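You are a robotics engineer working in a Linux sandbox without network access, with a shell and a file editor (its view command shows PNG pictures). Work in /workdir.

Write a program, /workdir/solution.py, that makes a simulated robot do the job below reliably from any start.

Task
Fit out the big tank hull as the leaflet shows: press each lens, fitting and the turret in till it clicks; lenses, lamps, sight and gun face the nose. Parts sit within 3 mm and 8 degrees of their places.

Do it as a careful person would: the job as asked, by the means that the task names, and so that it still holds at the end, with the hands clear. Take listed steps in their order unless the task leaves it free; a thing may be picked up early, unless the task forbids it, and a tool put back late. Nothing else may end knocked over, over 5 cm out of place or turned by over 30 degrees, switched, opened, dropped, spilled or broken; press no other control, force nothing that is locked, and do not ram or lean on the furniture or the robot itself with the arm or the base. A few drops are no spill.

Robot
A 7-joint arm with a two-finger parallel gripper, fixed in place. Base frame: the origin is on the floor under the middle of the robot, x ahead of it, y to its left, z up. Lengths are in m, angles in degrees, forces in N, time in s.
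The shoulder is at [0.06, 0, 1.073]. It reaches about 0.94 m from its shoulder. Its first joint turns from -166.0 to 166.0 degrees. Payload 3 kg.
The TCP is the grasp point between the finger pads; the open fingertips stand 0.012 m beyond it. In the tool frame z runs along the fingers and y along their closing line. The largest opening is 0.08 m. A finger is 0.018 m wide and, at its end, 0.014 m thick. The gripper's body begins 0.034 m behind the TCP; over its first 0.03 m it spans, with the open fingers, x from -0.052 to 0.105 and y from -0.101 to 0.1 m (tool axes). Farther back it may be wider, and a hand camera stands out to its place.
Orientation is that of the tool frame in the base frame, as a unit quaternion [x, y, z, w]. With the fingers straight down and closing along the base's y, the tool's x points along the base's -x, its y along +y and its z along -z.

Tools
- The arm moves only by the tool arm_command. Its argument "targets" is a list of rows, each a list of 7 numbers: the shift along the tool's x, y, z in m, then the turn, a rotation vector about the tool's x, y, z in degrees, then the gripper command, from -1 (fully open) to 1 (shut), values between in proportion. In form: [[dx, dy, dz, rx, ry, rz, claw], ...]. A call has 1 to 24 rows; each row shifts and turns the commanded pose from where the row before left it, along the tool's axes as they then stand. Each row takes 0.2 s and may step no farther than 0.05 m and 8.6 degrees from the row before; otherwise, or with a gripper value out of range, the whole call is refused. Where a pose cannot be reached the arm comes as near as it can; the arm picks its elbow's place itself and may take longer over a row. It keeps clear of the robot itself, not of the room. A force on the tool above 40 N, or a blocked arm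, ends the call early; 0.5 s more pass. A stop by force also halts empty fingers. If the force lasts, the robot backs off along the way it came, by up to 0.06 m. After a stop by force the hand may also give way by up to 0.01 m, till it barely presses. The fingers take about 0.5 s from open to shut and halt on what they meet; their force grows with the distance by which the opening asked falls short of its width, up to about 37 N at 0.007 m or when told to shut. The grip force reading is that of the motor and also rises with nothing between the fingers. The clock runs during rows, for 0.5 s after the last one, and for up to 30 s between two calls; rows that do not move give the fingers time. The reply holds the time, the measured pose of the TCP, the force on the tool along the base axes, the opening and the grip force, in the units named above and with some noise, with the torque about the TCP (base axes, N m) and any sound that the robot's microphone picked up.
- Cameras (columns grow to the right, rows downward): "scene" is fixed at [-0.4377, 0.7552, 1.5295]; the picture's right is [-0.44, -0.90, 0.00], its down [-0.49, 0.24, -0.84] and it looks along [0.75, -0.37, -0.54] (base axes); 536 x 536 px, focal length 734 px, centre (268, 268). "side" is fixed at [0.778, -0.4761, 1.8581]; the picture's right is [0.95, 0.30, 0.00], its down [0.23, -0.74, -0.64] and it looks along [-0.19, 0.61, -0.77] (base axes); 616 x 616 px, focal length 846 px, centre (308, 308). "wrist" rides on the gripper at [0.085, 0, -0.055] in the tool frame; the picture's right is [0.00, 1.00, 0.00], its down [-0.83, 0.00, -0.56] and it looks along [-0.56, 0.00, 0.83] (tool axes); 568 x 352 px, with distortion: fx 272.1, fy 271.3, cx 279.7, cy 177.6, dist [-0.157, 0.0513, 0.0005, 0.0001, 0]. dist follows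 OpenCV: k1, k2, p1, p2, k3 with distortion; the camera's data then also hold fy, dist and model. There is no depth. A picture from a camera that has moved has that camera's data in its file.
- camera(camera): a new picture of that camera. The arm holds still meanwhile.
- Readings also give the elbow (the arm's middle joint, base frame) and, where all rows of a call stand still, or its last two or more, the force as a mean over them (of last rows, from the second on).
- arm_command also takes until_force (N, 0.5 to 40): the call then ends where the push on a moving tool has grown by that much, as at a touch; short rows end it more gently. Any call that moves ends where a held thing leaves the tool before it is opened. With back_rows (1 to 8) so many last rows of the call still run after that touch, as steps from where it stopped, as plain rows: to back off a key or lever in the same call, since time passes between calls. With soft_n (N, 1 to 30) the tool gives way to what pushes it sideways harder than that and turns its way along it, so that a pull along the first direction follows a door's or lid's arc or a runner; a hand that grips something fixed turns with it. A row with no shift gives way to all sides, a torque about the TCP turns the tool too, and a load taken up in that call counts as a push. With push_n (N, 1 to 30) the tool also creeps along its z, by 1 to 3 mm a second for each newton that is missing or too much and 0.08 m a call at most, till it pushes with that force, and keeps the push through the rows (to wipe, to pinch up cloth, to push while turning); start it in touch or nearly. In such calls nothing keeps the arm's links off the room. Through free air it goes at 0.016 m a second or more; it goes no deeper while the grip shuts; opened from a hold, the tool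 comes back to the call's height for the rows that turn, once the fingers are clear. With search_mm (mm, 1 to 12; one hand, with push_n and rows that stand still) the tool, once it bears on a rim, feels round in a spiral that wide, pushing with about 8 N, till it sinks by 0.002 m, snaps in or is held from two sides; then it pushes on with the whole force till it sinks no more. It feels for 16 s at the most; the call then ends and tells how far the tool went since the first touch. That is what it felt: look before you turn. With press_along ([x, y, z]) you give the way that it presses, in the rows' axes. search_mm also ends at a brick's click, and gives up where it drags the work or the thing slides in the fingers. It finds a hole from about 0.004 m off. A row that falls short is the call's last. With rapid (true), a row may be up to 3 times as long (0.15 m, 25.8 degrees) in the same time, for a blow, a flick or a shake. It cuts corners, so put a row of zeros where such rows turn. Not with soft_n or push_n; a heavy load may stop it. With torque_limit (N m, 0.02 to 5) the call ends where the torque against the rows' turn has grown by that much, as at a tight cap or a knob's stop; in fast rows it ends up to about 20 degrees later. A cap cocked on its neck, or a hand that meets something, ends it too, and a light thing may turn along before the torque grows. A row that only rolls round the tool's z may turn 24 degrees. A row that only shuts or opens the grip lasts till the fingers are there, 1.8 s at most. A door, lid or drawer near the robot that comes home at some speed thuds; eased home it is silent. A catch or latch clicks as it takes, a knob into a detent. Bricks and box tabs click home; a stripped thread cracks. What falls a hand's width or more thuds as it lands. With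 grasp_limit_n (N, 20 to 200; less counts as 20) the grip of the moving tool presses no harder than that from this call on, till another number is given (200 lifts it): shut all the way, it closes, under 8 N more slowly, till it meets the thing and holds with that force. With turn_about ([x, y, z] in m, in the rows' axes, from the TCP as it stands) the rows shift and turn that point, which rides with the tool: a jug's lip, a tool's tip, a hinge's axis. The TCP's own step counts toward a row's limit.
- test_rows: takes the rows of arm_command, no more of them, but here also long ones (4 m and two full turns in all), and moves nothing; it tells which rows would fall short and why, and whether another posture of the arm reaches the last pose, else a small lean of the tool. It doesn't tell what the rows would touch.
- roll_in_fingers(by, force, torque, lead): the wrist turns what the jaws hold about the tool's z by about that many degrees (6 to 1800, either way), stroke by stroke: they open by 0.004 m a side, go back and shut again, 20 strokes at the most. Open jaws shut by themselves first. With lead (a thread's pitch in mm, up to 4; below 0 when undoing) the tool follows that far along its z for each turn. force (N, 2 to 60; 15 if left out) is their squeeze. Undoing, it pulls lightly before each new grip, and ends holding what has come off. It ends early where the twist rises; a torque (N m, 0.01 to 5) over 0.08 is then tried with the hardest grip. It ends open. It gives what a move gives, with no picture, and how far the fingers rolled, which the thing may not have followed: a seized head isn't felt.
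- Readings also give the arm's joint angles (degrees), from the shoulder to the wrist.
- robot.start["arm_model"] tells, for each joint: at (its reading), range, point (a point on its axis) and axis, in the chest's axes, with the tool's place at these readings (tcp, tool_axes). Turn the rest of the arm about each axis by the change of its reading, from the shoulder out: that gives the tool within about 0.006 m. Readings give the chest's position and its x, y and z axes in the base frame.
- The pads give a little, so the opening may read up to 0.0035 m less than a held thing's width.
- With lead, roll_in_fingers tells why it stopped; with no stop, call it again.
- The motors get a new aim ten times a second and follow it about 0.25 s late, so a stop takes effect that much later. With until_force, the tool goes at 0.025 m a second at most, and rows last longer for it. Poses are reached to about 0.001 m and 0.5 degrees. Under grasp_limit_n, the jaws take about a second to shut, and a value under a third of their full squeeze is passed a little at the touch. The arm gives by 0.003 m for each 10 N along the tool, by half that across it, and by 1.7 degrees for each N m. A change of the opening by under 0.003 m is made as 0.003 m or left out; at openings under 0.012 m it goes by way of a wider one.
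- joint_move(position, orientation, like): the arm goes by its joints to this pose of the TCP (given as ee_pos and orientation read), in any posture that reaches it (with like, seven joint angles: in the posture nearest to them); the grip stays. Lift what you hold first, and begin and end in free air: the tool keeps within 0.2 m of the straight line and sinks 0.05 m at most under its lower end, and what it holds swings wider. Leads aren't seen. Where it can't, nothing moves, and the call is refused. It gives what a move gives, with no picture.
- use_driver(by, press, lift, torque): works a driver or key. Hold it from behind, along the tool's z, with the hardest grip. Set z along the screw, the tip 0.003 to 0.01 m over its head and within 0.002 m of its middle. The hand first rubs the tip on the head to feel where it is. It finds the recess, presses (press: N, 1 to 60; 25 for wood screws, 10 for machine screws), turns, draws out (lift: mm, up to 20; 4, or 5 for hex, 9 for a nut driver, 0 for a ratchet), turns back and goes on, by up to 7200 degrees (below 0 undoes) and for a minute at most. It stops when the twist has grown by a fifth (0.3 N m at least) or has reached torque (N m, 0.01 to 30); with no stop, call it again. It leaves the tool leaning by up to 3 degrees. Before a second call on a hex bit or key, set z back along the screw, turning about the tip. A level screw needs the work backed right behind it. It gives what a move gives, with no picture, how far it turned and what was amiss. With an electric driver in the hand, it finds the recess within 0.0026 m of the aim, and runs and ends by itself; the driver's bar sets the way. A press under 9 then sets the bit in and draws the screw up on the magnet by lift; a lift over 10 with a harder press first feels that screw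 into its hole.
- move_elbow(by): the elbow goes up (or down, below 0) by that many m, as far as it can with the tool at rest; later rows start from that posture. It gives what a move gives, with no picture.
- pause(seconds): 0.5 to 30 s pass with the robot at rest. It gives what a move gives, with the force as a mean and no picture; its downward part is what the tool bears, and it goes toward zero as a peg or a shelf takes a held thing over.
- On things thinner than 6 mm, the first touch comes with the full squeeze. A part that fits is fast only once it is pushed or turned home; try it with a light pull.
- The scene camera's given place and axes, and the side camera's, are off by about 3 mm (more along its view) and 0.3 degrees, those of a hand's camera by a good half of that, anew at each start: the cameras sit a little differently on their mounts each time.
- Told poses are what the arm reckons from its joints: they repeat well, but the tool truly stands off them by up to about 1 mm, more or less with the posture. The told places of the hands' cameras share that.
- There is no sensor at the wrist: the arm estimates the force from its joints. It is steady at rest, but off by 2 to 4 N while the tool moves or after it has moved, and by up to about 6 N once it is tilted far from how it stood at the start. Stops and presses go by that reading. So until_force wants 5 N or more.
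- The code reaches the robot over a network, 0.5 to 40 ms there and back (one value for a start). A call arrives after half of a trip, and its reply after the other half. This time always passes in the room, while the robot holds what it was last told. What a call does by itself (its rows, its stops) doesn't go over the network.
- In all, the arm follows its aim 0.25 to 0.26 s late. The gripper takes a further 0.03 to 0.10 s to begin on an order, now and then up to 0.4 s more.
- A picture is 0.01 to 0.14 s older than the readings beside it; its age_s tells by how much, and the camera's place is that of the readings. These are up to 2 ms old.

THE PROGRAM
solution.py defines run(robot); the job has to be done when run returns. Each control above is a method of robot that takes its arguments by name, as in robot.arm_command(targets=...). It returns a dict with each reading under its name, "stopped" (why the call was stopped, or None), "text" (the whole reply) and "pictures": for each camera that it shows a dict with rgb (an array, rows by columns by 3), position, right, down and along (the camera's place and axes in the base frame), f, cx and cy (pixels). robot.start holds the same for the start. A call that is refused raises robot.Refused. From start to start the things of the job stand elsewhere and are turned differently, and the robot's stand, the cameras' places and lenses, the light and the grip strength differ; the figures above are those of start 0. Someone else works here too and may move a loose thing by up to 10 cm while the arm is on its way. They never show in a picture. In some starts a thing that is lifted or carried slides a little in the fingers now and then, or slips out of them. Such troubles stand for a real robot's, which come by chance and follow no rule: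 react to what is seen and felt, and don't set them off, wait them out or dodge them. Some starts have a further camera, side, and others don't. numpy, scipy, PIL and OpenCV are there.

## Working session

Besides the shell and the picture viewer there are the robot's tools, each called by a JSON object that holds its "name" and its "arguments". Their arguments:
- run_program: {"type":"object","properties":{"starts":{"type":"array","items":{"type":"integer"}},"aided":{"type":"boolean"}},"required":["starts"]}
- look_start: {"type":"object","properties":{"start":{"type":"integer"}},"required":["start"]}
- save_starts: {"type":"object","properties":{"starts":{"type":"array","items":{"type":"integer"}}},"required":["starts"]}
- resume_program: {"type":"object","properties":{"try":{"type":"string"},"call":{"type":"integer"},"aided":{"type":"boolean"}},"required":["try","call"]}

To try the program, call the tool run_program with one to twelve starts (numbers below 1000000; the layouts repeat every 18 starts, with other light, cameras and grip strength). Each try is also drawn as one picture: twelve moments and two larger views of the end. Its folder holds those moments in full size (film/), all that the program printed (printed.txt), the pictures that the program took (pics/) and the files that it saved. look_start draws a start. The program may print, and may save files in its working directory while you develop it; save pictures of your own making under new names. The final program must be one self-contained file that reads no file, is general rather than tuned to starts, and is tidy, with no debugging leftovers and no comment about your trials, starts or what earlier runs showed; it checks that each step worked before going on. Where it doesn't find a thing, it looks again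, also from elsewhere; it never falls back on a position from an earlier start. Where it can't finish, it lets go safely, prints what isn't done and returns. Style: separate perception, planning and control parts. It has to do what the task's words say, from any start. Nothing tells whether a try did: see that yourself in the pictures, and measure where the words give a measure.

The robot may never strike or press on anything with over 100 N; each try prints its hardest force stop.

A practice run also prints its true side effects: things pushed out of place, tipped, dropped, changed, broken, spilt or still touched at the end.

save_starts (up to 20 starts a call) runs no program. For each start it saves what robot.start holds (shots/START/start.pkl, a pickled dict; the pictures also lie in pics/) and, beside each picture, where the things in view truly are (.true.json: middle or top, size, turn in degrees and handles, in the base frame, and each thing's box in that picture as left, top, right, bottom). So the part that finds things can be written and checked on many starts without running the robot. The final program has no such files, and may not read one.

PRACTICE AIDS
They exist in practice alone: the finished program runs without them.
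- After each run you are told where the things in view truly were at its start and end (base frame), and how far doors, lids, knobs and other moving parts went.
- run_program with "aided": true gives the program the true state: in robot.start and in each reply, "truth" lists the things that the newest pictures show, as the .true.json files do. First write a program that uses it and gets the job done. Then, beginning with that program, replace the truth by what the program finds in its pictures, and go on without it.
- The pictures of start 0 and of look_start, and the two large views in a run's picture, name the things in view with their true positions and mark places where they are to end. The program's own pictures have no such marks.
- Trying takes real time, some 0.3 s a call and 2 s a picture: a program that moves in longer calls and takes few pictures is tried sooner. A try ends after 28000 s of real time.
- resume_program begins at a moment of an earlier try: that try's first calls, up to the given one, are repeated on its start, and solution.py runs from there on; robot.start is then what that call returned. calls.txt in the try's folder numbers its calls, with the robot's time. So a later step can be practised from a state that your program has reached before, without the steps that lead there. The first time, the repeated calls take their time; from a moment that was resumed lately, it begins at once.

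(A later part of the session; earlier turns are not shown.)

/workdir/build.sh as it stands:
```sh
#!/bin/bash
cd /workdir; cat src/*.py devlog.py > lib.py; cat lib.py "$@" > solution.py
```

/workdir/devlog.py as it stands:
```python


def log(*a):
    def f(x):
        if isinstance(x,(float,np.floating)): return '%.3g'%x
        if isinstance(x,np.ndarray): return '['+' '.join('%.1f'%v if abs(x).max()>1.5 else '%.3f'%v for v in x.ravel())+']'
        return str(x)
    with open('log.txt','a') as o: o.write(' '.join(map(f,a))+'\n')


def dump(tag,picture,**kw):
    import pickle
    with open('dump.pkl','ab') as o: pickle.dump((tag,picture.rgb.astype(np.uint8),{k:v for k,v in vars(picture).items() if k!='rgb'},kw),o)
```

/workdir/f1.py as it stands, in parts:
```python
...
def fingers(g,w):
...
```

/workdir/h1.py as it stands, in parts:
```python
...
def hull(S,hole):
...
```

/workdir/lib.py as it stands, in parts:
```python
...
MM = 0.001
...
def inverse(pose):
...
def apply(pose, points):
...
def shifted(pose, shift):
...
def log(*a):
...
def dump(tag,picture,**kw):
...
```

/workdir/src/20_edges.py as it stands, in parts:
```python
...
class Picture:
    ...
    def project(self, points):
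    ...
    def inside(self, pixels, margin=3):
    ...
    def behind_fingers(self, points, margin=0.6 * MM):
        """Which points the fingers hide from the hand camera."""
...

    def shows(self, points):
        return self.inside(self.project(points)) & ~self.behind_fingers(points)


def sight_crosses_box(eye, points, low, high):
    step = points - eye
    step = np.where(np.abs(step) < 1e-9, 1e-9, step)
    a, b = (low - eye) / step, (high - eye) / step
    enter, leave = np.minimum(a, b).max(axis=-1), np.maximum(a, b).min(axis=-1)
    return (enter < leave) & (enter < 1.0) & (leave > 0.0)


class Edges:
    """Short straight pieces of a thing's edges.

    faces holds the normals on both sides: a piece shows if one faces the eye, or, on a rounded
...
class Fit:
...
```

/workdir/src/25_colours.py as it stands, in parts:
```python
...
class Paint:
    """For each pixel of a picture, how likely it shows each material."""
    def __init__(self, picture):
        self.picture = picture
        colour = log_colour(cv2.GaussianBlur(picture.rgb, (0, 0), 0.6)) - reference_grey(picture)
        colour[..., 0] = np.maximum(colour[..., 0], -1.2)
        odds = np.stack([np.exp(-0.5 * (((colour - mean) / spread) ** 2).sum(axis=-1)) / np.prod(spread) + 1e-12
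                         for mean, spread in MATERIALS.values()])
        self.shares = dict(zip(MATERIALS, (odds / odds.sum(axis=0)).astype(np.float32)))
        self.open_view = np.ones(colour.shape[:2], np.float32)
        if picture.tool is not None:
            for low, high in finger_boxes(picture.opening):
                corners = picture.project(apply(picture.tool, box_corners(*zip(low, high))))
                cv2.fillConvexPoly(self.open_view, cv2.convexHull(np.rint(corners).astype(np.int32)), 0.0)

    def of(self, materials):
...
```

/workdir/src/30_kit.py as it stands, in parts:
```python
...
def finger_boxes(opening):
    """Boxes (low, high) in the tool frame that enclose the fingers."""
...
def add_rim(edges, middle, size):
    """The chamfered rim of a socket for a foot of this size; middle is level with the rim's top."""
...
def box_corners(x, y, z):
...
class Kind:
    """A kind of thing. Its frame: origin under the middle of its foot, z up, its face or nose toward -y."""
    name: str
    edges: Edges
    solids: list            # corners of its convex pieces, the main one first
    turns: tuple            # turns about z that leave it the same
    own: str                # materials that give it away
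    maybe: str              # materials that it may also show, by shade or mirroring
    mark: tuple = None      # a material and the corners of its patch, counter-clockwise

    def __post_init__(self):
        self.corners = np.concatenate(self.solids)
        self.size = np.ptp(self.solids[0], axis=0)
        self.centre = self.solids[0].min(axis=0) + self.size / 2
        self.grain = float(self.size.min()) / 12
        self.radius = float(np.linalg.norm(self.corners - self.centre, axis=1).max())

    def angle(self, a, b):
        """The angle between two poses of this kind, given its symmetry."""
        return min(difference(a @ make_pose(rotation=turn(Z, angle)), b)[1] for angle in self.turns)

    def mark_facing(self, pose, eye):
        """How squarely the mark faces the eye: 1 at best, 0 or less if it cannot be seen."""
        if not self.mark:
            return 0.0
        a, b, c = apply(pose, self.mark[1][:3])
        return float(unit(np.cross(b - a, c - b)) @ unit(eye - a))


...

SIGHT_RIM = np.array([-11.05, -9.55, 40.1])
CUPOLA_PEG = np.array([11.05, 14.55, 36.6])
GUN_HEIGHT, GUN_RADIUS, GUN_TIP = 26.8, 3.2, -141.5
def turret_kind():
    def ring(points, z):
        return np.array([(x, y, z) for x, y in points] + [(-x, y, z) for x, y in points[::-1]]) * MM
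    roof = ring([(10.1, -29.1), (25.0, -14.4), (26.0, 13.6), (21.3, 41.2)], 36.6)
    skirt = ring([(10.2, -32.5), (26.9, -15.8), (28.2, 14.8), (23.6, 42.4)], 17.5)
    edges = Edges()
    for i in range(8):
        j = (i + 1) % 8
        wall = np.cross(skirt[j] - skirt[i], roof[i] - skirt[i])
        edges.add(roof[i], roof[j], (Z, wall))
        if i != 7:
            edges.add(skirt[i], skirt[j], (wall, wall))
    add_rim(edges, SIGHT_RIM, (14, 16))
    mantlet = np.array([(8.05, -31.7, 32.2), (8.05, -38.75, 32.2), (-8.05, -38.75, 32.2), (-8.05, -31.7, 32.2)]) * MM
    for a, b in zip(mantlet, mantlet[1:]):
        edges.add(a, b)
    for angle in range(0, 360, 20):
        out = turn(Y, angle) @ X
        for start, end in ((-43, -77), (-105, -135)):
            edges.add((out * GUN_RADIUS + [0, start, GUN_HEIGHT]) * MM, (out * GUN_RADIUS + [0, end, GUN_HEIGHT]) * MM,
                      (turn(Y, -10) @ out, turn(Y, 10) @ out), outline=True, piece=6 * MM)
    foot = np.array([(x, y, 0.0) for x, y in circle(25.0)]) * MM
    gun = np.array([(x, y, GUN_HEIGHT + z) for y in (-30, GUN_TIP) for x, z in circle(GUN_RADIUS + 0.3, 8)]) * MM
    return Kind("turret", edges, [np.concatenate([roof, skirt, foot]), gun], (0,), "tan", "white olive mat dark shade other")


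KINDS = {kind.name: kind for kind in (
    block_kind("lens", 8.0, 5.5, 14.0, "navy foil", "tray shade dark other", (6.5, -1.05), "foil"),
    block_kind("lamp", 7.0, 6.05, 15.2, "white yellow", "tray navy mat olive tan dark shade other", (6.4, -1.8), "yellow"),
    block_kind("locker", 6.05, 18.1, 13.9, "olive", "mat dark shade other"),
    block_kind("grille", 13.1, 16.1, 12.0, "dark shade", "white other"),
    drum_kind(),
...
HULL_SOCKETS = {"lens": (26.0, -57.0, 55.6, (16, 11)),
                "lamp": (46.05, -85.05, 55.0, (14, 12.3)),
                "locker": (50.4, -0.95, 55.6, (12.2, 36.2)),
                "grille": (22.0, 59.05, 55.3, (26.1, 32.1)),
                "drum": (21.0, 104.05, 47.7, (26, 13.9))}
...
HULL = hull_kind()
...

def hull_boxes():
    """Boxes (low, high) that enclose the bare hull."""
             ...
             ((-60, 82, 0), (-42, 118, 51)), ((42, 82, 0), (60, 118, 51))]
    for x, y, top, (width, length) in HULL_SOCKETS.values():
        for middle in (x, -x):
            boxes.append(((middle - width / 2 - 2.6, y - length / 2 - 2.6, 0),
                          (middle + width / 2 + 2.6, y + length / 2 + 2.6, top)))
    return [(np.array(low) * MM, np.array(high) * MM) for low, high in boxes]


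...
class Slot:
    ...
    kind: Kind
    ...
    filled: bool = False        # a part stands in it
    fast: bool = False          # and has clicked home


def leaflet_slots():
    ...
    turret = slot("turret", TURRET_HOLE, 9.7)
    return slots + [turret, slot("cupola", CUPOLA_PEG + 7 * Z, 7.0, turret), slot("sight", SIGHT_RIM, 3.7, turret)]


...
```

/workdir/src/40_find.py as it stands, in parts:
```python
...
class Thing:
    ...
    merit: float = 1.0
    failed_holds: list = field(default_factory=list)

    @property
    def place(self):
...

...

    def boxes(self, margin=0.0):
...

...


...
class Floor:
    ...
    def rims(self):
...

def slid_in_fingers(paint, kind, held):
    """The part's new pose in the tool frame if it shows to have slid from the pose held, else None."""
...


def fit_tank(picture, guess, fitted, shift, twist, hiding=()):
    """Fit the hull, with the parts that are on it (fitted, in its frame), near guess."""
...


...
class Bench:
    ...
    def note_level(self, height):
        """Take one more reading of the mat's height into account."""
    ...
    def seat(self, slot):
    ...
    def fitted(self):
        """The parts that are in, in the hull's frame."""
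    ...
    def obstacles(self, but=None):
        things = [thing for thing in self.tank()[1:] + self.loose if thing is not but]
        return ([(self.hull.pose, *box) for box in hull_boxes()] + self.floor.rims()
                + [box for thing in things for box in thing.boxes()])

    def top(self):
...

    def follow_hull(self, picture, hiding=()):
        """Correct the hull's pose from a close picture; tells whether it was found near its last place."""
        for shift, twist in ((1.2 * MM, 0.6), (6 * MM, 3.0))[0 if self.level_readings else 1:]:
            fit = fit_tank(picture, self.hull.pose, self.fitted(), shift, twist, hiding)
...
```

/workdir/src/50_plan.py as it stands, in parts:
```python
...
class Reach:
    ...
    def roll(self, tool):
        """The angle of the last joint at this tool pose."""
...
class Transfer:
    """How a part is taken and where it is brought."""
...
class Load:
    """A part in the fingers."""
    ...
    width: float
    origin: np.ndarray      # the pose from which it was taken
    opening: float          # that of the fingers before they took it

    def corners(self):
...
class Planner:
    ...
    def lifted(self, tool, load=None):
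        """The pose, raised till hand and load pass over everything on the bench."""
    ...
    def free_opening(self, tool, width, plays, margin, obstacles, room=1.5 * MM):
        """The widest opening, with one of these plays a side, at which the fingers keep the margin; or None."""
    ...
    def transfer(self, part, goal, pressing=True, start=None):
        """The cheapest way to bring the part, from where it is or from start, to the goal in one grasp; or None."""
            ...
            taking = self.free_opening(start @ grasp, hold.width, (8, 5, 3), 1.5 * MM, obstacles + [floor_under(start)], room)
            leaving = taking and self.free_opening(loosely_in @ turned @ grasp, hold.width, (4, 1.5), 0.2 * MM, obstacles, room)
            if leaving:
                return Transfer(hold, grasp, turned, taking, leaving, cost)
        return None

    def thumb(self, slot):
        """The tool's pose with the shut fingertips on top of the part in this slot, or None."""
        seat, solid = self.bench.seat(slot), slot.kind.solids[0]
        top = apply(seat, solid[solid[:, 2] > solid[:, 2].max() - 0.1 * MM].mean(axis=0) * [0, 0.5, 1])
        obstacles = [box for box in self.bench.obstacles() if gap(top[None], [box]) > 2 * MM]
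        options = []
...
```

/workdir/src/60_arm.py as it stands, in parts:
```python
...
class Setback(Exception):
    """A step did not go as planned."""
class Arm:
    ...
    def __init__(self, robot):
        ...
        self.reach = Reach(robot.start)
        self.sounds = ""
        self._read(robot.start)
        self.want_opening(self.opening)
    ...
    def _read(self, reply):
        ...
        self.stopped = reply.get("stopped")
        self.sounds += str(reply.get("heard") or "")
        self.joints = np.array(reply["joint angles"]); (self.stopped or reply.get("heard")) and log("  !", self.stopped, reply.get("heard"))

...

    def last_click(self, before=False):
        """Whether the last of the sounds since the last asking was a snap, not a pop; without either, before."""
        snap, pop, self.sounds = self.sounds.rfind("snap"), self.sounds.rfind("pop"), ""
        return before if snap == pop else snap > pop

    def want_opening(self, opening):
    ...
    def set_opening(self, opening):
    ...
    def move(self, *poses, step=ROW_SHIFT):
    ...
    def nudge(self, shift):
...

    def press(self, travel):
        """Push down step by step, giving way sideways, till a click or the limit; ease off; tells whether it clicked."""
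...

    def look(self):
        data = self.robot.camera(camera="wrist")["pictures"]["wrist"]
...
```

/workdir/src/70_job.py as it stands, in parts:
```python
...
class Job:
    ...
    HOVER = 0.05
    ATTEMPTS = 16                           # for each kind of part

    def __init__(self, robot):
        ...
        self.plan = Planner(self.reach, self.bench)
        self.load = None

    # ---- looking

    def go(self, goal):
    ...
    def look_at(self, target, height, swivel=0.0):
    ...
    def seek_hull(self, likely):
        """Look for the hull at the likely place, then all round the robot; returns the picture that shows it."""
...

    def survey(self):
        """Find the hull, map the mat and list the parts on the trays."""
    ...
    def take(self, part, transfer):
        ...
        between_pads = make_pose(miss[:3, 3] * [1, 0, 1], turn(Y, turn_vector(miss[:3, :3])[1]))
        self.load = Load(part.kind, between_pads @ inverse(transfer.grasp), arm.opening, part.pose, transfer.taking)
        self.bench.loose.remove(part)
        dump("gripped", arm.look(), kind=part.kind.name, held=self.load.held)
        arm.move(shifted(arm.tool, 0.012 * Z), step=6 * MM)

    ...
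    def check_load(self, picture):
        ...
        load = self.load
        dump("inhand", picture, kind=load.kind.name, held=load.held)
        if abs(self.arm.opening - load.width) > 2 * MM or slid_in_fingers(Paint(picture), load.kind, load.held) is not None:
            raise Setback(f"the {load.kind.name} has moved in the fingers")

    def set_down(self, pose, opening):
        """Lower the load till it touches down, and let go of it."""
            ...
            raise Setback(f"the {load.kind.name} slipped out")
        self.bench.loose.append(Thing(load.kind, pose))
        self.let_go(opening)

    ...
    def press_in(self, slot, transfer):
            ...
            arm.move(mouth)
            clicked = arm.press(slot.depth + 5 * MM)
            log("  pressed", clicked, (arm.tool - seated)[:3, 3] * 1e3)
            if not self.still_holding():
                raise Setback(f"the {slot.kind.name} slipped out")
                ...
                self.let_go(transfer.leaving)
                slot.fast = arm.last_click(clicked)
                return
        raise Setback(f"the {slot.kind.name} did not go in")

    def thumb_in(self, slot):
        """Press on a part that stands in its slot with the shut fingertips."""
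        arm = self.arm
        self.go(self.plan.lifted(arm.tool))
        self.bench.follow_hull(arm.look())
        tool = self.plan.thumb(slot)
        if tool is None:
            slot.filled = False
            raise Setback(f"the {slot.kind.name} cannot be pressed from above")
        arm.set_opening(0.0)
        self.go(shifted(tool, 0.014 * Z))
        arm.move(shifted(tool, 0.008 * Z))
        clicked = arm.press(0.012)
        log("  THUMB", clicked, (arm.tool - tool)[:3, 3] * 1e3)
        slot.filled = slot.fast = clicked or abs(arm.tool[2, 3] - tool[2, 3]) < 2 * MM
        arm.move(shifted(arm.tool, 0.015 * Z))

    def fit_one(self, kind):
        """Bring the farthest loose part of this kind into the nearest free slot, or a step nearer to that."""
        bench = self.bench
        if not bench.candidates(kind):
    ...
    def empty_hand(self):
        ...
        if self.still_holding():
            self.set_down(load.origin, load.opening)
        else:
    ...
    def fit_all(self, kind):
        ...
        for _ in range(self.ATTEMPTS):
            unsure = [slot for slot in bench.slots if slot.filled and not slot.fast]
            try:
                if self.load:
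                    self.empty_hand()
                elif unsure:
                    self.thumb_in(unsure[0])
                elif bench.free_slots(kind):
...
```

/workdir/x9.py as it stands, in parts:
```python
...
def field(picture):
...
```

```bash
cd /workdir && cat x9.py dl.py summ.py dev.py t6.py pfit.py; ls runs | tail -30; ls runs/019_start76 runs/019_start76/*/ | head -60
```

```text
from dl import *
import sys
def field(picture):
    im=np.log(cv2.GaussianBlur(picture.rgb,(0,0),1.0)+25)
    g=cv2.Sobel(im,cv2.CV_32F,1,0)/8+1j*cv2.Sobel(im,cv2.CV_32F,0,1)/8
    return (g**2).mean(2)/((abs(g)**2).mean(2)+0.008**2)
def cmp(ref,cur,kind,held):
    mask=np.zeros(ref.rgb.shape[:2],np.uint8)
    for solid in kind.solids:
        P=apply(ref.tool@held,solid); 
        px=ref.project(P).clip(-2000,2000)
        cv2.fillConvexPoly(mask,cv2.convexHull(np.rint(px).astype(np.int32)),1)
    mask=cv2.dilate(mask,np.ones((5,5)))
    mask=mask*cv2.erode(Paint(ref).open_view,np.ones((3,3)))
    a,b=field(ref)*mask,field(cur)
    sh=np.arange(-20,21)
    sc=np.array([(a*np.conj(np.roll(b,-d,0))).real.sum() for d in sh])/(abs(a)**2).sum()
    return sh,sc
for s in sys.argv[2:] or ['']:
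  out={}
  for st,i,t,p,kw in loads(sys.argv[1]+s,('gripped','inhand')):
    if t=='gripped': ref=p;continue
    sh,sc=cmp(ref,p,KINDS[kw['kind']],kw['held'])
    j=sc.argmax()
    out.setdefault(st,[]).append('%s %.2f%s'%(kw['kind'][:3],sc[20],'' if sh[j]==0 else '<%.2f@%d>'%(sc[j],sh[j])))
  for k,v in out.items(): print(k,' '.join(v))
from pfit import *
def loads(run,tags=None):
    for f in sorted(glob.glob('/workdir/runs/%s*/dump.pkl'%run)):
        s=int(f.split('start')[1].split('/')[0]);i=0
        with open(f,'rb') as o:
            while True:
                try: tag,rgb,v,kw=pickle.load(o)
                except EOFError: break
                p=Picture.__new__(Picture);p.__dict__.update(v);p.rgb=rgb.astype(np.float32)
                if tags is None or tag in tags: yield s,i,tag,p,kw
                i+=1
import sys,re,glob
num=lambda l:[float(x) for x in re.findall(r'-?\d+\.?\d*(?:e-?\d+)?',l)]
for f in sorted(glob.glob('runs/%s*/log.txt'%sys.argv[1])):
    out=[];last=None;kind=''
    for l in open(f):
        t=l.split()
        if l.startswith('floor'): out.append('z'+t[1])
        elif re.match(r'[a-z]+ \[',l): kind=t[0][:3]
        elif l.startswith('    p'): last=num(l)
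        elif t[0]=='pressed':
            v=num(l);F=sum(x*x for x in last[6:9])**.5
            if t[1]=='False' or F>25 or max(map(abs,v))>1.6: out.append('%s %s F%.0f (%.1f %.1f %.1f)'%(kind,t[1][0],F,*v))
        elif t[0]=='inhand':
            v=num(l)
            if v[-3]>1.8 and v[-1]>v[-2]: out.append('%s inhand m%.1f %.2f/%.2f (%.1f %.1f %.0f)'%(kind,v[-3],v[-2],v[-1],v[10],v[12],v[14]))
        elif t[0]=='hull' and (float(t[1])<.64 or max(map(abs,num(l)[2:5]))>2.5): out.append(kind+' '+l.strip())
        elif t[0] in('THUMB','SLID','SETBACK','staging','LOST') or (t[0]=='!' and 'snap' not in l and 'as much as was asked' not in l) or (t[0]=='seek' and kind): out.append(kind+' '+(t[0] if t[0]=='staging' else l.strip()[:70]))
    print(f.split('/')[1][4:],' | '.join(out))
import pickle,json,cv2,numpy as np
def load(s): return pickle.load(open(f'/workdir/shots/{s}/start.pkl','rb'))
def truth(s):
    names={}
    for c in ['scene','side','wrist']:
        try: T=json.load(open(f'/workdir/shots/{s}/pics/000_{c}.true.json'))['things']
        except FileNotFoundError: continue
        for x in T: names[(x['name'],tuple(x['centre']))]=x
    return list(names.values())
def pic(path):
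    p=json.load(open(path.replace('.png','.json')))
    p={k:(np.array(v) if isinstance(v,list) else v) for k,v in p.items()}
    p['rgb']=cv2.imread(path)[...,::-1].copy(); return p
def proj(p,X):
    X=np.asarray(X,float)-p['position']
    x=X@p['right'];y=X@p['down'];z=X@p['along']
    x=x/z;y=y/z
    if 'dist' in p:
        k1,k2,p1,p2,k3=p['dist'];r2=x*x+y*y;g=1+k1*r2+k2*r2*r2+k3*r2**3
        x,y=x*g+2*p1*x*y+p2*(r2+2*x*x),y*g+p1*(r2+2*y*y)+2*p2*x*y
    return np.stack([p['f']*x+p['cx'],p.get('fy',p['f'])*y+p['cy']],-1)
def ray(p,uv):
    uv=np.asarray(uv,float)
    x=(uv[...,0]-p['cx'])/p['f'];y=(uv[...,1]-p['cy'])/p.get('fy',p['f'])
    if 'dist' in p:
        k1,k2,p1,p2,k3=p['dist'];x0,y0=x,y
        for _ in range(20):
            r2=x*x+y*y;g=1+k1*r2+k2*r2*r2+k3*r2**3
            x,y=(x0-2*p1*x*y-p2*(r2+2*x*x))/g,(y0-p1*(r2+2*y*y)-2*p2*x*y)/g
    d=x[...,None]*p['right']+y[...,None]*p['down']+p['along']
    return d/np.linalg.norm(d,axis=-1,keepdims=True)
def tri(obs):
    A=np.zeros((3,3));b=np.zeros(3)
    for p,uv in obs:
        d=ray(p,uv);M=np.eye(3)-np.outer(d,d);A+=M;b+=M@p['position']
    return np.linalg.solve(A,b)
def onz(p,uv,z):
    d=ray(p,uv);return p['position']+d*((z-p['position'][2])/d[...,2])[...,None]
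def save(name,rgb): cv2.imwrite('/workdir/v/'+name+'.png',np.ascontiguousarray(rgb[...,::-1]))
import glob
def wrists(run): return [pic(f) for f in sorted(glob.glob(f'/workdir/runs/{run}*/pics/*wrist.png'))]
def sheet(name,I,cols,k=1.0,labels=None):
    I=[cv2.resize(np.ascontiguousarray(i),None,fx=k,fy=k,interpolation=cv2.INTER_CUBIC) for i in I]
    h=max(i.shape[0] for i in I);w=max(i.shape[1] for i in I)
    I=[cv2.copyMakeBorder(i,0,h-i.shape[0],0,w-i.shape[1],cv2.BORDER_CONSTANT) for i in I]
    for n,i in enumerate(I): cv2.putText(i,str(n if labels is None else labels[n]),(3,16),0,0.55,(255,255,0),1,cv2.LINE_AA)
    while len(I)%cols: I.append(np.zeros_like(I[0]))
    save(name,np.vstack([np.hstack(I[r:r+cols]) for r in range(0,len(I),cols)]))
from ds import *
import time,sys
for s in range(0,18):
    st0=dev.load(s);r=Reach(st0);b=Bench();T=things(s);b.hull=Thing(HULL,[P for k,P in T if k=='hull'][0])
    pics=[x[3] for x in data() if x[0]%18==s%18] or [Picture(p) for n,p in st0['pictures'].items() if n!='wrist']
    b.floor=Floor([Paint(x) for x in pics],b.hull,r.bearing(b.hull.place));b.loose=[Thing(KINDS[k],P) for k,P in T if k!='hull']
    pl=Planner(r,b);out=[];t=time.time()
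    for k in dict.fromkeys(x.kind for x in b.slots):
        for part in sorted([x for x in b.loose if x.kind is k],key=lambda x:-r.radius(x.place)):
            slot=min([x for x in b.slots if x.kind is k and not x.filled],key=lambda x:np.linalg.norm(b.seat(x)[:3,3]-part.place))
            tr=pl.transfer(part,b.seat(slot));txt=''
            if tr is None:
                st=pl.staging(part,b.seat(slot));txt='S(%s)'%(st and '%.0f t%.0f w%.0f c%.0f'%(np.linalg.norm(st[0][:3,3]-part.place)*1e3,difference(st[0],part.pose)[1],st[1].hold.width*1e3,st[1].cost))
                if st: part.pose=st[0];tr=pl.transfer(part,b.seat(slot))
            if tr:
                G=b.seat(slot)@tr.turn@tr.grasp
                txt+='w%.0f l%.0f'%(tr.hold.width*1e3,np.degrees(np.arccos(min(1,-G[2,2]))))+(' c%.0f'%tr.cost if tr.cost>6 else '')+(' WALL%.0f'%(pl.past_back(G)*1e3) if pl.past_back(G)>0 else '')
            if txt[:1]=='S' or not tr or tr.cost>16: out.append(k.name[:3]+' '+txt)
            slot.filled=True;b.loose.remove(part)
    if s<18 or 'None' in str(out): print(s,len(T),np.round(r.shoulder[:2],2),'|'.join(out))
# parametric model fitting (development only)
from lib import *
import dev,pickle,glob
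np.set_printoptions(suppress=True,precision=2,linewidth=170)
def pfit(items,x,sig,widths=(3,2,1.5,1,.8,.8,.8),verbose=True,x0=None):
    """items(x)-> list of (picture,edges,pose); pictures fixed"""
    x=np.array(x,float);x0=x.copy() if x0 is None else np.array(x0,float);sig=np.array(sig,float)
    for w in widths:
        it=items(x);sc=[EdgeScan(p,e,T,max(3,2.5*w)//1) for p,e,T in it]
        J=[]
        for k in range(len(x)):
            y=x.copy();y[k]+=0.003*sig[k]
            cols=[]
            for s,(p,e,T),(p0,e0,T0) in zip(sc,items(y),it):
                cols.append(s.motion(apply(T,e.ends[s.index]).mean(1))/0.003 if len(e.ends)==len(e0.ends) else np.zeros(len(s.index)))
            J.append(np.concatenate(cols))
        J=np.array(J).T
        off,st=map(np.concatenate,zip(*(s.peaks(w) for s in sc)))
        d=np.zeros(len(x))
        for _ in range(5):
            m=off-J@d;W=clarity(st)**2/(1+(m/(.5*w))**2)**2/.09
            H=(J.T*W)@J+np.eye(len(x));d=np.linalg.solve(H,(J.T*W)@off-(x-x0)/sig)
        x=x+d*sig
    if verbose: print('n',len(m),'med',np.median(abs(m)).round(3),'inl',((abs(m)<.8)&(st>.015)).mean().round(2))
    return x,np.sqrt(np.diag(np.linalg.inv(H)))*sig
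def overlay(p,items,k=6,pad=8,box=None):
    segs=[]
    for e,T in items:
        i=e.showing(p,T); segs.append(p.project(apply(T,e.ends[i])))
    S=np.concatenate(segs)
    if box is None:
        if not len(S): return np.zeros((50,50,3),np.uint8)
        lo=np.maximum(S.reshape(-1,2).min(0)-pad,0).astype(int);hi=(S.reshape(-1,2).max(0)+pad).astype(int)
    else: lo,hi=np.array(box[:2]),np.array(box[2:])
    im=cv2.resize(p.rgb[lo[1]:hi[1],lo[0]:hi[0]].astype(np.uint8),None,fx=k,fy=k,interpolation=cv2.INTER_CUBIC)
    for a,b in ((S-lo+.5)*k-.5)*16: cv2.line(im,tuple(a.astype(int)),tuple(((a+3*b)/4).astype(int)),(255,0,255),1,cv2.LINE_AA,4)
    return im
A=np.radians(34.2);M0=make_pose([0.085,0,-0.055],np.array([[0,1,0],[-np.cos(A),0,-np.sin(A)],[-np.sin(A),0,np.cos(A)]]).T)
def dpose(d): return make_pose(np.array(d[:3])*MM,turn(d[3:6],1))
def finger_edges(w):
    import f1;return f1.fingers([11.17,-7.74,-6.1,7.5,8,13],w)
def cal_mount(data,w):
    e=finger_edges(w);e.ends=apply(inverse(M0),e.ends);e.faces=e.faces@M0[:3,:3];e.bright=e.bright@M0[:3,:3]
    f=fit_edges([Picture(data,np.eye(4))],e,np.eye(4),[.001,.001,.002,.17,.17,.17]);return M0@inverse(f.pose)
def runpics(run):
    W=dev.wrists(run);M=cal_mount(W[0],0.08);out=[]
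    for w in W:
        T=Picture(w).pose@inverse(M0);out.append(Picture(w,T@M,T))
    return out
015_start46
016_start29
016_start40
016_start43
016_start46
017_start55
017_start56
017_start57
017_start59
017_start60
017_start62
017_start63
017_start66
017_start67
017_start68
017_start69
017_start70
018_start55
019_start72
019_start73
019_start74
019_start75
019_start76
019_start77
019_start78
019_start79
019_start82
019_start83
019_start85
019_start89
runs/019_start76:
calls.txt
dump.pkl
film
film.png
log.txt
pics
printed.txt
solution.py

runs/019_start76/film/:
00_0s.png
01_25s.png
02_54s.png
03_79s.png
04_106s.png
05_133s.png
06_180s.png
07_224s.png
08_278s.png
09_351s.png
10_439s.png
11_514s.png

runs/019_start76/pics/:
000_scene.json
000_scene.png
000_side.json
000_side.png
000_wrist.json
000_wrist.png
001_scene.json
001_scene.png
002_side.json
002_side.png
004_wrist.json
004_wrist.png
006_wrist.json
006_wrist.png
009_wrist.json
009_wrist.png
011_wrist.json
011_wrist.png
013_wrist.json
013_wrist.png
015_wrist.json
015_wrist.png
018_wrist.json
018_wrist.png
020_wrist.json
020_wrist.png
023_wrist.json
023_wrist.png
025_wrist.json
025_wrist.png
028_wrist.json
028_wrist.png
034_wrist.json
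034_wrist.png
039_wrist.json
```

View /workdir/start0/pics/000_side.png

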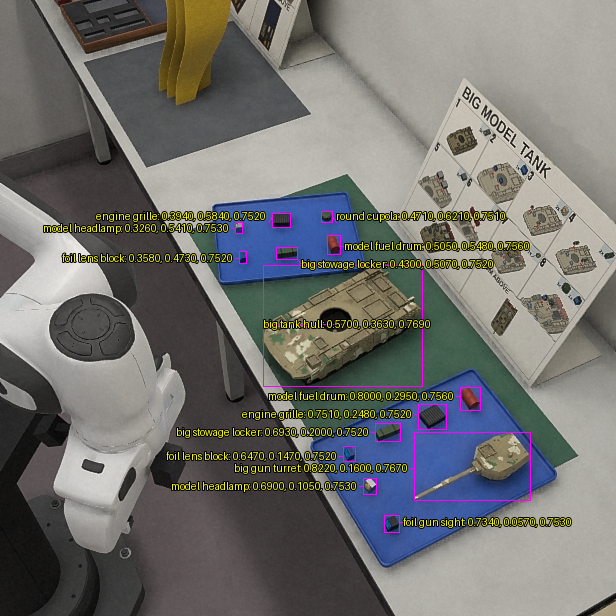

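```bash
cd /workdir && python x9.py 019 && python summ.py 019 | cut -c1-420
```

```text
72 len 0.64 len 0.65 lam 0.65 lam 0.57 loc 0.48 loc 0.39<0.44@-1> gri 0.66 gri 0.70 dru 0.59 dru 0.54 tur 0.52 cup 0.43 sig 0.65
73 len 0.50<0.50@1> len 0.42<0.43@1> lam 0.48 lam 0.40<0.41@2> loc 0.47 loc 0.43 gri 0.47 gri 0.56 dru 0.43<0.50@-2> dru 0.54 tur 0.44 cup 0.42 sig 0.58<0.59@1>
74 len 0.60 len 0.65 lam 0.58 lam 0.55 loc 0.50 loc 0.46 gri 0.71 gri 0.59<0.61@-1> dru 0.58 dru 0.57 tur 0.09<0.12@6> tur 0.05 tur 0.05<0.05@14> tur 0.45 cup 0.40 sig 0.67
75 len 0.62 len 0.58<0.60@1> lam 0.45 lam 0.51 loc 0.34 loc 0.36 gri 0.67 gri 0.58 dru 0.51 dru 0.52 tur 0.41 cup 0.35 sig 0.61
76 len 0.57 len 0.44<0.46@1> lam 0.51 lam 0.43 loc 0.62 loc 0.57 gri 0.63 gri 0.71 dru 0.52 dru 0.47 dru 0.66 tur 0.71
77 len 0.60 len 0.67 lam 0.66 lam 0.62 loc 0.45 loc 0.44 gri 0.66 gri 0.69 dru 0.53 dru 0.55 tur 0.72 cup 0.49 sig 0.70
78 len 0.72 len 0.69 lam 0.68 lam 0.54 loc 0.50 loc 0.41<0.52@-3> gri 0.72 gri 0.60<0.68@-6> gri 0.71 dru 0.67 dru 0.54 tur 0.56 cup 0.45<0.48@1> sig 0.66
79 len 0.65 len 0.64 lam 0.65 lam 0.67 loc 0.62 loc 0.57 gri 0.74 gri 0.73 dru 0.71 dru 0.70 tur 0.81 cup 0.63 sig 0.69
82 len 0.59 len 0.58 lam 0.61 lam 0.45 loc 0.58 loc 0.65 gri 0.83 gri 0.74 dru 0.59 dru 0.73 tur 0.73 cup 0.54 sig 0.48
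83 len 0.66 len 0.56 lam 0.50 lam 0.47 loc 0.43<0.45@1> loc 0.37 gri 0.62 gri 0.55 dru 0.49 dru 0.49 tur 0.66 cup 0.35<0.35@1> sig 0.58<0.59@1>
85 len 0.70 len 0.49<0.50@1> lam 0.49 lam 0.38 loc 0.48 loc 0.55 gri 0.62 gri 0.64 dru 0.34<0.37@-1> dru 0.67 tur 0.73 tur 0.73 tur 0.73 tur 0.74 tur 0.71 cup 0.54 sig 0.52<0.53@1>
89 len 0.68 len 0.63 lam 0.54 lam 0.52 loc 0.60 loc 0.54<0.54@1> gri 0.75 gri 0.71 dru 0.66 dru 0.65 tur 0.54 cup 0.54 sig 0.73
start72 z741.7
start73 z742.1
start74 z741.2 | tur inhand m3.9 0.28/0.30 (6.4 -3.6 2) | tur F F30 (1.4 -4.4 6.9) | tur F F32 (-0.6 1.2 8.0) | tur F F31 (0.1 -3.4 6.6) | tur SETBACK the turret did not go in | tur SETBACK the turret was not where it had been
start75 z741.4
start76 z741.2 | dru inhand m1.9 0.45/0.69 (-0.5 1.1 1) | dru SETBACK the drum has moved in the fingers | tur staging | tur ! None pop, pop | tur THUMB False [0.1 0.0 3.9] | tur SETBACK no loose turret was found
start77 z741.3 | tur staging
start78 z741.6 | gri inhand m4.0 0.69/0.92 (-0.6 2.8 -1) | gri SETBACK the grille has moved in the fingers | tur T F30 (-0.3 0.1 -0.1)
start79 z741.5 | tur staging
start82 z741.8 | len staging | lam staging | tur staging | tur hull 0.621 214 [0.288 0.150 0.110] z 742.2 | cup T F19 (2.5 0.1 0.4) | sig staging
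start83 z740.9 | len SETBACK the lens was not where it had been | len staging | len SETBACK the lens was not where it had been | tur staging | tur hull 0.483 207 [1.7 0.9 -0.5] z 740.9 | tur hull 0.743 226 [-3.1 -4.0 -0.5] z 740.9
start85 z741.3 | gri inhand m4.8 0.79/0.81 (2.4 0.1 11) | tur staging | tur hull 0.546 227 [0.556 -0.874 0.942] z 742.1 | tur hull 0.555 227 [0.570 -0.876 0.975] z 742.1 | tur seek hull None None None | tur seek hull None None None | tur seek hull 0.777 [0.638 0.349 0.741] 124 | tur inhand m3.9 0.43/0.45 (1.1 -0.3 -2) | tur hull 0.593 226 [-1.380 0.203 0.843] z 741.9 | tur hull 0.597 226 [-1.383 0.206 0.864] z 741.9 
start89 z741.7
```

```bash
cd /workdir && cp -r src src_019 && python - <<'E'
import re
def sub(f,a,b,n=1):
    s=open(f).read(); assert s.count(a)>=1,(f,a); open(f,'w').write(s.replace(a,b) if n==0 else s.replace(a,b,n))
f='src/40_find.py'
s=open(f).read()
i=s.index('def slid_in_fingers'); j=s.index('def fit_tank')
s=s[:i]+'''def edge_directions(picture):
    """For each pixel the way that its edge runs, as a complex number of twice the angle; small without an edge."""
    image = np.log(cv2.GaussianBlur(picture.rgb, (0, 0), 1.0) + 25.0)
    slope = (cv2.Sobel(image, cv2.CV_32F, 1, 0) + 1j * cv2.Sobel(image, cv2.CV_32F, 0, 1)) / 8
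    return (slope ** 2).mean(axis=2) / ((np.abs(slope) ** 2).mean(axis=2) + 0.008 ** 2)


def has_slid(part, before, now):
    """Whether the part, which the picture before shows freshly gripped, now shows elsewhere between the fingers."""
    mask = np.zeros(before.rgb.shape[:2], np.uint8)
    for solid in part.kind.solids:
        fill_outline(mask, before.project(apply(part.pose, solid)), 1)
    mask = cv2.dilate(mask, np.ones((5, 5))) * cv2.erode(before.open_view(), np.ones((3, 3)))
    old, new = edge_directions(before) * mask, edge_directions(now)
    likeness = {rows: (old * np.conj(np.roll(new, -rows, axis=0))).real.sum() / (np.abs(old) ** 2).sum()
                for rows in range(-20, 21)}
    best = max(likeness, key=likeness.get)
    log("  inhand", likeness[0], best, likeness[best])
    return likeness[0] < 0.2 or (abs(best) >= 3 and likeness[best] > likeness[0] + 0.04)


'''+s[j:]
i=s.index('        for shift, twist in ((1.2 * MM, 0.6)')
s=s[:i]+'''        fit = Fit(self.hull.pose, 0.0, 0)
        for shift, twist in ((1.2 * MM, 0.6), (6 * MM, 3.0))[0 if self.level_readings else 1:]:
            if fit.support < 0.66:
                new = fit_tank(picture, self.hull.pose, self.fitted(), shift, twist, hiding)
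                fit = new if new.pieces >= 30 and new.support > fit.support else fit
                log("  hull", new.support, new.pieces, (new.pose - self.hull.pose)[:3, 3] * 1e3, "z %.1f" % (new.pose[2, 3] * 1e3))
        if fit.support < 0.52:
            return False
        self.hull = Thing(HULL, fit.pose, fit.support)
        self.note_level(fit.pose[2, 3])
        return True
'''
s=s.replace('''        return ([(self.hull.pose, *box) for box in hull_boxes()] + self.floor.rims()
                + [box for thing in things for box in thing.boxes()])''','''        return ([(self.hull.pose, *box) for box in hull_boxes()] + self.floor.rims()
                + [box for thing in things for box in thing.boxes()]
                + [(thing.pose, *rim_box(*SIGHT_SOCKET)) for thing in things if thing.kind.name == "turret"])''')
open(f,'w').write(s)

sub('src/20_edges.py','''    def shows(self, points):
        return self.inside(self.project(points)) & ~self.behind_fingers(points)
''','''    def shows(self, points):
        return self.inside(self.project(points)) & ~self.behind_fingers(points)

    def open_view(self):
        """An image that is 0 where the fingers are, and 1 elsewhere."""
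        view = np.ones(self.rgb.shape[:2], np.float32)
        if self.tool is not None:
            for low, high in finger_boxes(self.opening):
                fill_outline(view, self.project(apply(self.tool, box_corners(*zip(low, high)))), 0.0)
        return view


def fill_outline(image, pixels, value):
    cv2.fillConvexPoly(image, cv2.convexHull(np.rint(np.clip(pixels, -2000, 2000)).astype(np.int32)), value)
''')
sub('src/25_colours.py','''        self.open_view = np.ones(colour.shape[:2], np.float32)
        if picture.tool is not None:
            for low, high in finger_boxes(picture.opening):
                corners = picture.project(apply(picture.tool, box_corners(*zip(low, high))))
                cv2.fillConvexPoly(self.open_view, cv2.convexHull(np.rint(corners).astype(np.int32)), 0.0)
''','''        self.open_view = picture.open_view()
''')
f='src/30_kit.py'
sub(f,'''SIGHT_RIM = np.array([-11.05, -9.55, 40.1])
''','''SIGHT_SOCKET = (-11.05, -9.55, 40.1, (14, 16))      # x, y, height of the rim's top, size of the foot that it takes
''')
sub(f,"add_rim(edges, SIGHT_RIM, (14, 16))","add_rim(edges, SIGHT_SOCKET[:3], SIGHT_SOCKET[3])")
sub(f,'slot("sight", SIGHT_RIM, 3.7, turret)','slot("sight", SIGHT_SOCKET[:3], 3.7, turret)')
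sub(f,'''def hull_boxes():''','''def rim_box(x, y, top, size):
    """The box (low, high) round a socket's rim."""
    half = np.array(size) / 2 + 2.6
    return np.array([*([x, y] - half), top - 12]) * MM, np.array([*([x, y] + half), top]) * MM


def hull_boxes():''')
sub(f,'''    for x, y, top, (width, length) in HULL_SOCKETS.values():
        for middle in (x, -x):
            boxes.append(((middle - width / 2 - 2.6, y - length / 2 - 2.6, 0),
                          (middle + width / 2 + 2.6, y + length / 2 + 2.6, top)))
    return [(np.array(low) * MM, np.array(high) * MM) for low, high in boxes]
''','''    rims = [rim_box(side * x, y, top, size) for x, y, top, size in HULL_SOCKETS.values() for side in (1, -1)]
    return [(np.array(low) * MM, np.array(high) * MM) for low, high in boxes] + rims
''')
sub(f,'''    mark: tuple = None      # a material and the corners of its patch, counter-clockwise

    def __post_init__(self):
''','''    mark: tuple = None      # a material and the corners of its patch, counter-clockwise
    crown: np.ndarray = None    # where fingertips can press on it

    def __post_init__(self):
        if self.crown is None:
            body = self.solids[0]
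            self.crown = body[body[:, 2] > body[:, 2].max() - 0.1 * MM].mean(axis=0) * [0, 0.5, 1]
''')
sub(f,'''"tan", "white olive mat dark shade other")


KINDS''','''"tan", "white olive mat dark shade other",
                crown=np.array([-5.0, -6.0, SIGHT_SOCKET[2]]) * MM)


KINDS''')
f='src/50_plan.py'
sub(f,'''            leaving = taking and self.free_opening(loosely_in @ turned @ grasp, hold.width, (4, 1.5), 0.2 * MM, obstacles, room)
            if leaving:
                return Transfer(hold, grasp, turned, taking, leaving, cost)
''','''            leaving = taking and self.free_opening(loosely_in @ turned @ grasp, hold.width, (1.5,), 0.2 * MM, obstacles, room)
            if leaving:
                wider = self.free_opening(goal @ turned @ grasp, hold.width, (4,), 2 * MM, obstacles, room)
                return Transfer(hold, grasp, turned, taking, wider or leaving, cost)
''')
sub(f,'''        seat, solid = self.bench.seat(slot), slot.kind.solids[0]
        top = apply(seat, solid[solid[:, 2] > solid[:, 2].max() - 0.1 * MM].mean(axis=0) * [0, 0.5, 1])
''','''        seat = self.bench.seat(slot)
        top = apply(seat, slot.kind.crown)
''')
sub(f,'''    origin: np.ndarray      # the pose from which it was taken
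    opening: float          # that of the fingers before they took it
''','''    origin: Thing           # where it was taken from
    opening: float          # that of the fingers before they took it
    picture: Picture        # how it looked when freshly gripped
''')
f='src/60_arm.py'
sub(f,'''    def last_click(self, before=False):
        """Whether the last of the sounds since the last asking was a snap, not a pop; without either, before."""
        snap, pop, self.sounds = self.sounds.rfind("snap"), self.sounds.rfind("pop"), ""
        return before if snap == pop else snap > pop
''','''    def heard_snap(self):
        """Whether a part has snapped home since the last asking."""
        heard, self.snapped = self.snapped, False
        return heard

    def heard_pops(self):
        """Where the TCP was whenever a part has popped out since the last asking."""
        places, self.pops = self.pops, []
        return places
''')
sub(f,'''        self.sounds = ""
''','''        self.snapped, self.pops = False, []
''')
sub(f,'''        self.sounds += str(reply.get("heard") or "")
''','''        heard = str(reply.get("heard") or "")
        self.snapped |= "snap" in heard
        if "pop" in heard:
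            self.pops.append(self.tool[:3, 3])
''')
s=open(f).read()
i=s.index('    def press('); j=s.index('    def look(')
s=s[:i]+'''    def press(self, travel, past_click=False):
        """Push down step by step, giving way sideways, till a click or the limit, and ease off."""
        start, rest = self.tool[:3, 3], self.force
        asked, load = np.zeros(3), np.zeros(3)
        self.heard_snap()
        while (past_click or not self.snapped) and np.linalg.norm(load) < self.PRESS_LIMIT and start[2] - self.tool[2, 3] < travel:
            step = self.YIELD * load * [1, 1, 0] * (load[2] > 3.0) - self.PRESS_STEP * Z
            if not self.nudge(step):
                return
            asked, load = asked + step, self.force - rest
            log("    p", asked * 1e3, (self.tool[:3, 3] - start) * 1e3, load, self.opening * 1e3)
        sprung = asked - (self.tool[:3, 3] - start)
        self.nudge(-sprung * max(0.0, 1.0 - 0.7 * MM / max(-sprung[2], 0.1 * MM)))
        log("    eased", (self.tool[:3, 3] - start) * 1e3, self.force - rest)

'''+s[j:]
open(f,'w').write(s)

f='src/70_job.py'
sub(f,'''        self.load = Load(part.kind, between_pads @ inverse(transfer.grasp), arm.opening, part.pose, transfer.taking)
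        self.bench.loose.remove(part)
        dump("gripped", arm.look(), kind=part.kind.name, held=self.load.held)
''','''        self.load = Load(part.kind, between_pads @ inverse(transfer.grasp), arm.opening, part, transfer.taking, arm.look())
        self.bench.loose.remove(part)
        dump("gripped", self.load.picture, kind=part.kind.name, held=self.load.held)
''')
sub(f,'''        dump("inhand", picture, kind=load.kind.name, held=load.held)
        if abs(self.arm.opening - load.width) > 2 * MM or slid_in_fingers(Paint(picture), load.kind, load.held) is not None:
            raise Setback(f"the {load.kind.name} has moved in the fingers")
''','''        dump("inhand", picture, kind=load.kind.name, held=load.held, hull=self.bench.hull.pose, filled=[slot.filled for slot in self.bench.slots])
        if abs(self.arm.opening - load.width) > 2 * MM:
            raise Setback(f"the {load.kind.name} has moved in the fingers")
        if load.origin.slides < self.REGRASPS and has_slid(load.origin, load.picture, picture):
            load.origin.slides += 1
            raise Setback(f"the {load.kind.name} has slid in the fingers")
''')
sub(f,'''    ATTEMPTS = 16                           # for each kind of part
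''','''    ATTEMPTS = 20                           # for each kind of part
    REGRASPS = 3                            # after so many slides in a row, a part is tried in its slot as it is
''')
sub(f,'''        self.bench.loose.append(Thing(load.kind, pose))
''','''        load.origin.pose = pose
        self.bench.loose.append(load.origin)
''')
sub(f,'''            clicked = arm.press(slot.depth + 5 * MM)
''','''            arm.press(slot.depth + 5 * MM)
            clicked = arm.heard_snap()
''')
sub(f,'''                slot.fast = arm.last_click(clicked)
                return
''','''                slot.fast = clicked or arm.heard_snap()
                return
''')
s=open(f).read()
i=s.index('    def thumb_in('); j=s.index('    def fit_one(')
s=s[:i]+'''    def thumb_in(self, slot):
        """Press on a part that stands in its slot with the shut fingertips."""
        arm = self.arm
        self.go(self.plan.lifted(arm.tool))
        self.bench.follow_hull(arm.look())
        slot.thumbed += 1
        tool = self.plan.thumb(slot)
        if tool is None:
            raise Setback(f"the {slot.kind.name} cannot be pressed from above")
        arm.set_opening(0.0)
        self.go(shifted(tool, 0.014 * Z))
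        arm.move(shifted(tool, 0.008 * Z))
        arm.press(0.012, past_click=True)
        log("  THUMB", slot.kind.name, arm.snapped, (arm.tool - tool)[:3, 3] * 1e3)
        slot.filled = slot.fast = arm.heard_snap() or abs(arm.tool[2, 3] - tool[2, 3]) < 2 * MM
        if slot.fast and slot.carrier:
            slot.carrier.fast = True
        arm.move(shifted(arm.tool, 0.015 * Z))

'''+s[j:]
s=s.replace('self.set_down(load.origin, load.opening)','self.set_down(load.origin.pose, load.opening)')
s=s.replace('''            unsure = [slot for slot in bench.slots if slot.filled and not slot.fast]
''','''            for place in self.arm.heard_pops():
                bench.doubt_slots(place)
            unsure = [slot for slot in bench.slots if slot.filled and not slot.fast and slot.thumbed < 3]
''').replace('self.thumb_in(unsure[0])','self.thumb_in(unsure[-1])')
open(f,'w').write(s)
sub('src/30_kit.py','''    fast: bool = False          # and has clicked home
''','''    fast: bool = False          # and has clicked home
    thumbed: int = 0            # how often it was pressed after letting go
''')
sub('src/40_find.py','''    failed_holds: list = field(default_factory=list)
''','''    failed_holds: list = field(default_factory=list)
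    slides: int = 0
''')
sub('src/40_find.py','''    def follow_hull(''','''    def doubt_slots(self, place):
        """Something has popped out with the fingers at this place, so no part near it counts as fast."""
        for slot in self.slots:
            if np.linalg.norm(apply(self.seat(slot), slot.kind.crown) - place) < 0.075:
                slot.fast = False

    def follow_hull(''')
E
./build.sh && python t6.py
```

```text
0 14 [ 0.06 -0.  ] 
1 14 [ 0.06 -0.  ] dru w17 l5 c18
2 14 [ 0.06 -0.  ] tur w54 l31 c18
3 14 [0.06 0.  ] 
4 14 [0.06 0.  ] dru w30 l20 c31|tur S(120 t0 w6 c13)w54 l0 c7
5 14 [ 0.06 -0.  ] dru w17 l5 c21 WALL21|tur S(113 t0 w6 c11)w54 l0
6 14 [0.06 0.  ] dru w17 l10 c16
7 14 [0.06 0.  ] dru w30 l31 c23|dru w17 l5 c42 WALL35|tur S(122 t0 w6 c12)w54 l0
8 14 [ 0.06 -0.  ] 
9 14 [0.06 0.  ] tur S(113 t0 w6 c8)w54 l0
10 14 [ 0.06 -0.  ] len S(0 t45 w16 c1)w16 l0|lam S(0 t45 w14 c3)w14 l0|dru w17 l14 c21|tur S(82 t45 w6 c6)w54 l0|sig S(0 t45 w14 c1)w14 l0
11 14 [ 0.06 -0.  ] dru w30 l26 c29|tur S(126 t0 w6 c17)w54 l0
12 14 [0.06 0.  ] dru w17 l5 c22 WALL21
13 14 [ 0.06 -0.  ] dru w30 l31 c25|tur w54 l26 c30
14 14 [0.06 0.  ] dru w17 l5 c22|tur w54 l26 c16
15 14 [0.06 0.  ] lam S(0 t45 w14 c3)w14 l0|tur w54 l26 c19
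16 14 [0.06 0.  ] dru w17 l5 c53 WALL18
17 14 [0.06 0.  ] tur w54 l31 c23
```

```bash
cd /workdir && python - <<'E'
def sub(f,a,b,n=1):
    s=open(f).read(); assert s.count(a)>=1,(f,a); open(f,'w').write(s.replace(a,b,n))
f='src/70_job.py'
sub(f,'''        self.load = None

    # ---- looking''','''        self.load = None
        self.hull_in_doubt = False

    # ---- looking''')
sub(f,'''        raise Setback(f"the {slot.kind.name} did not go in")
''','''        self.hull_in_doubt = True
        raise Setback(f"the {slot.kind.name} did not go in")
''')
sub(f,'''    def survey(self):''','''    def renew_hull(self):
        """Find the hull afresh."""
        self.seek_hull(self.bench.hull.place)
        self.hull_in_doubt = not self.bench.follow_hull(self.look_at(self.bench.hull.place, self.CLOSE_VIEW).picture)

    def survey(self):''')
sub(f,'''                elif unsure:
''','''                elif self.hull_in_doubt:
                    self.renew_hull()
                elif unsure:
''')
E
./build.sh && python -c "import solution"
```

```text
(no output)
```

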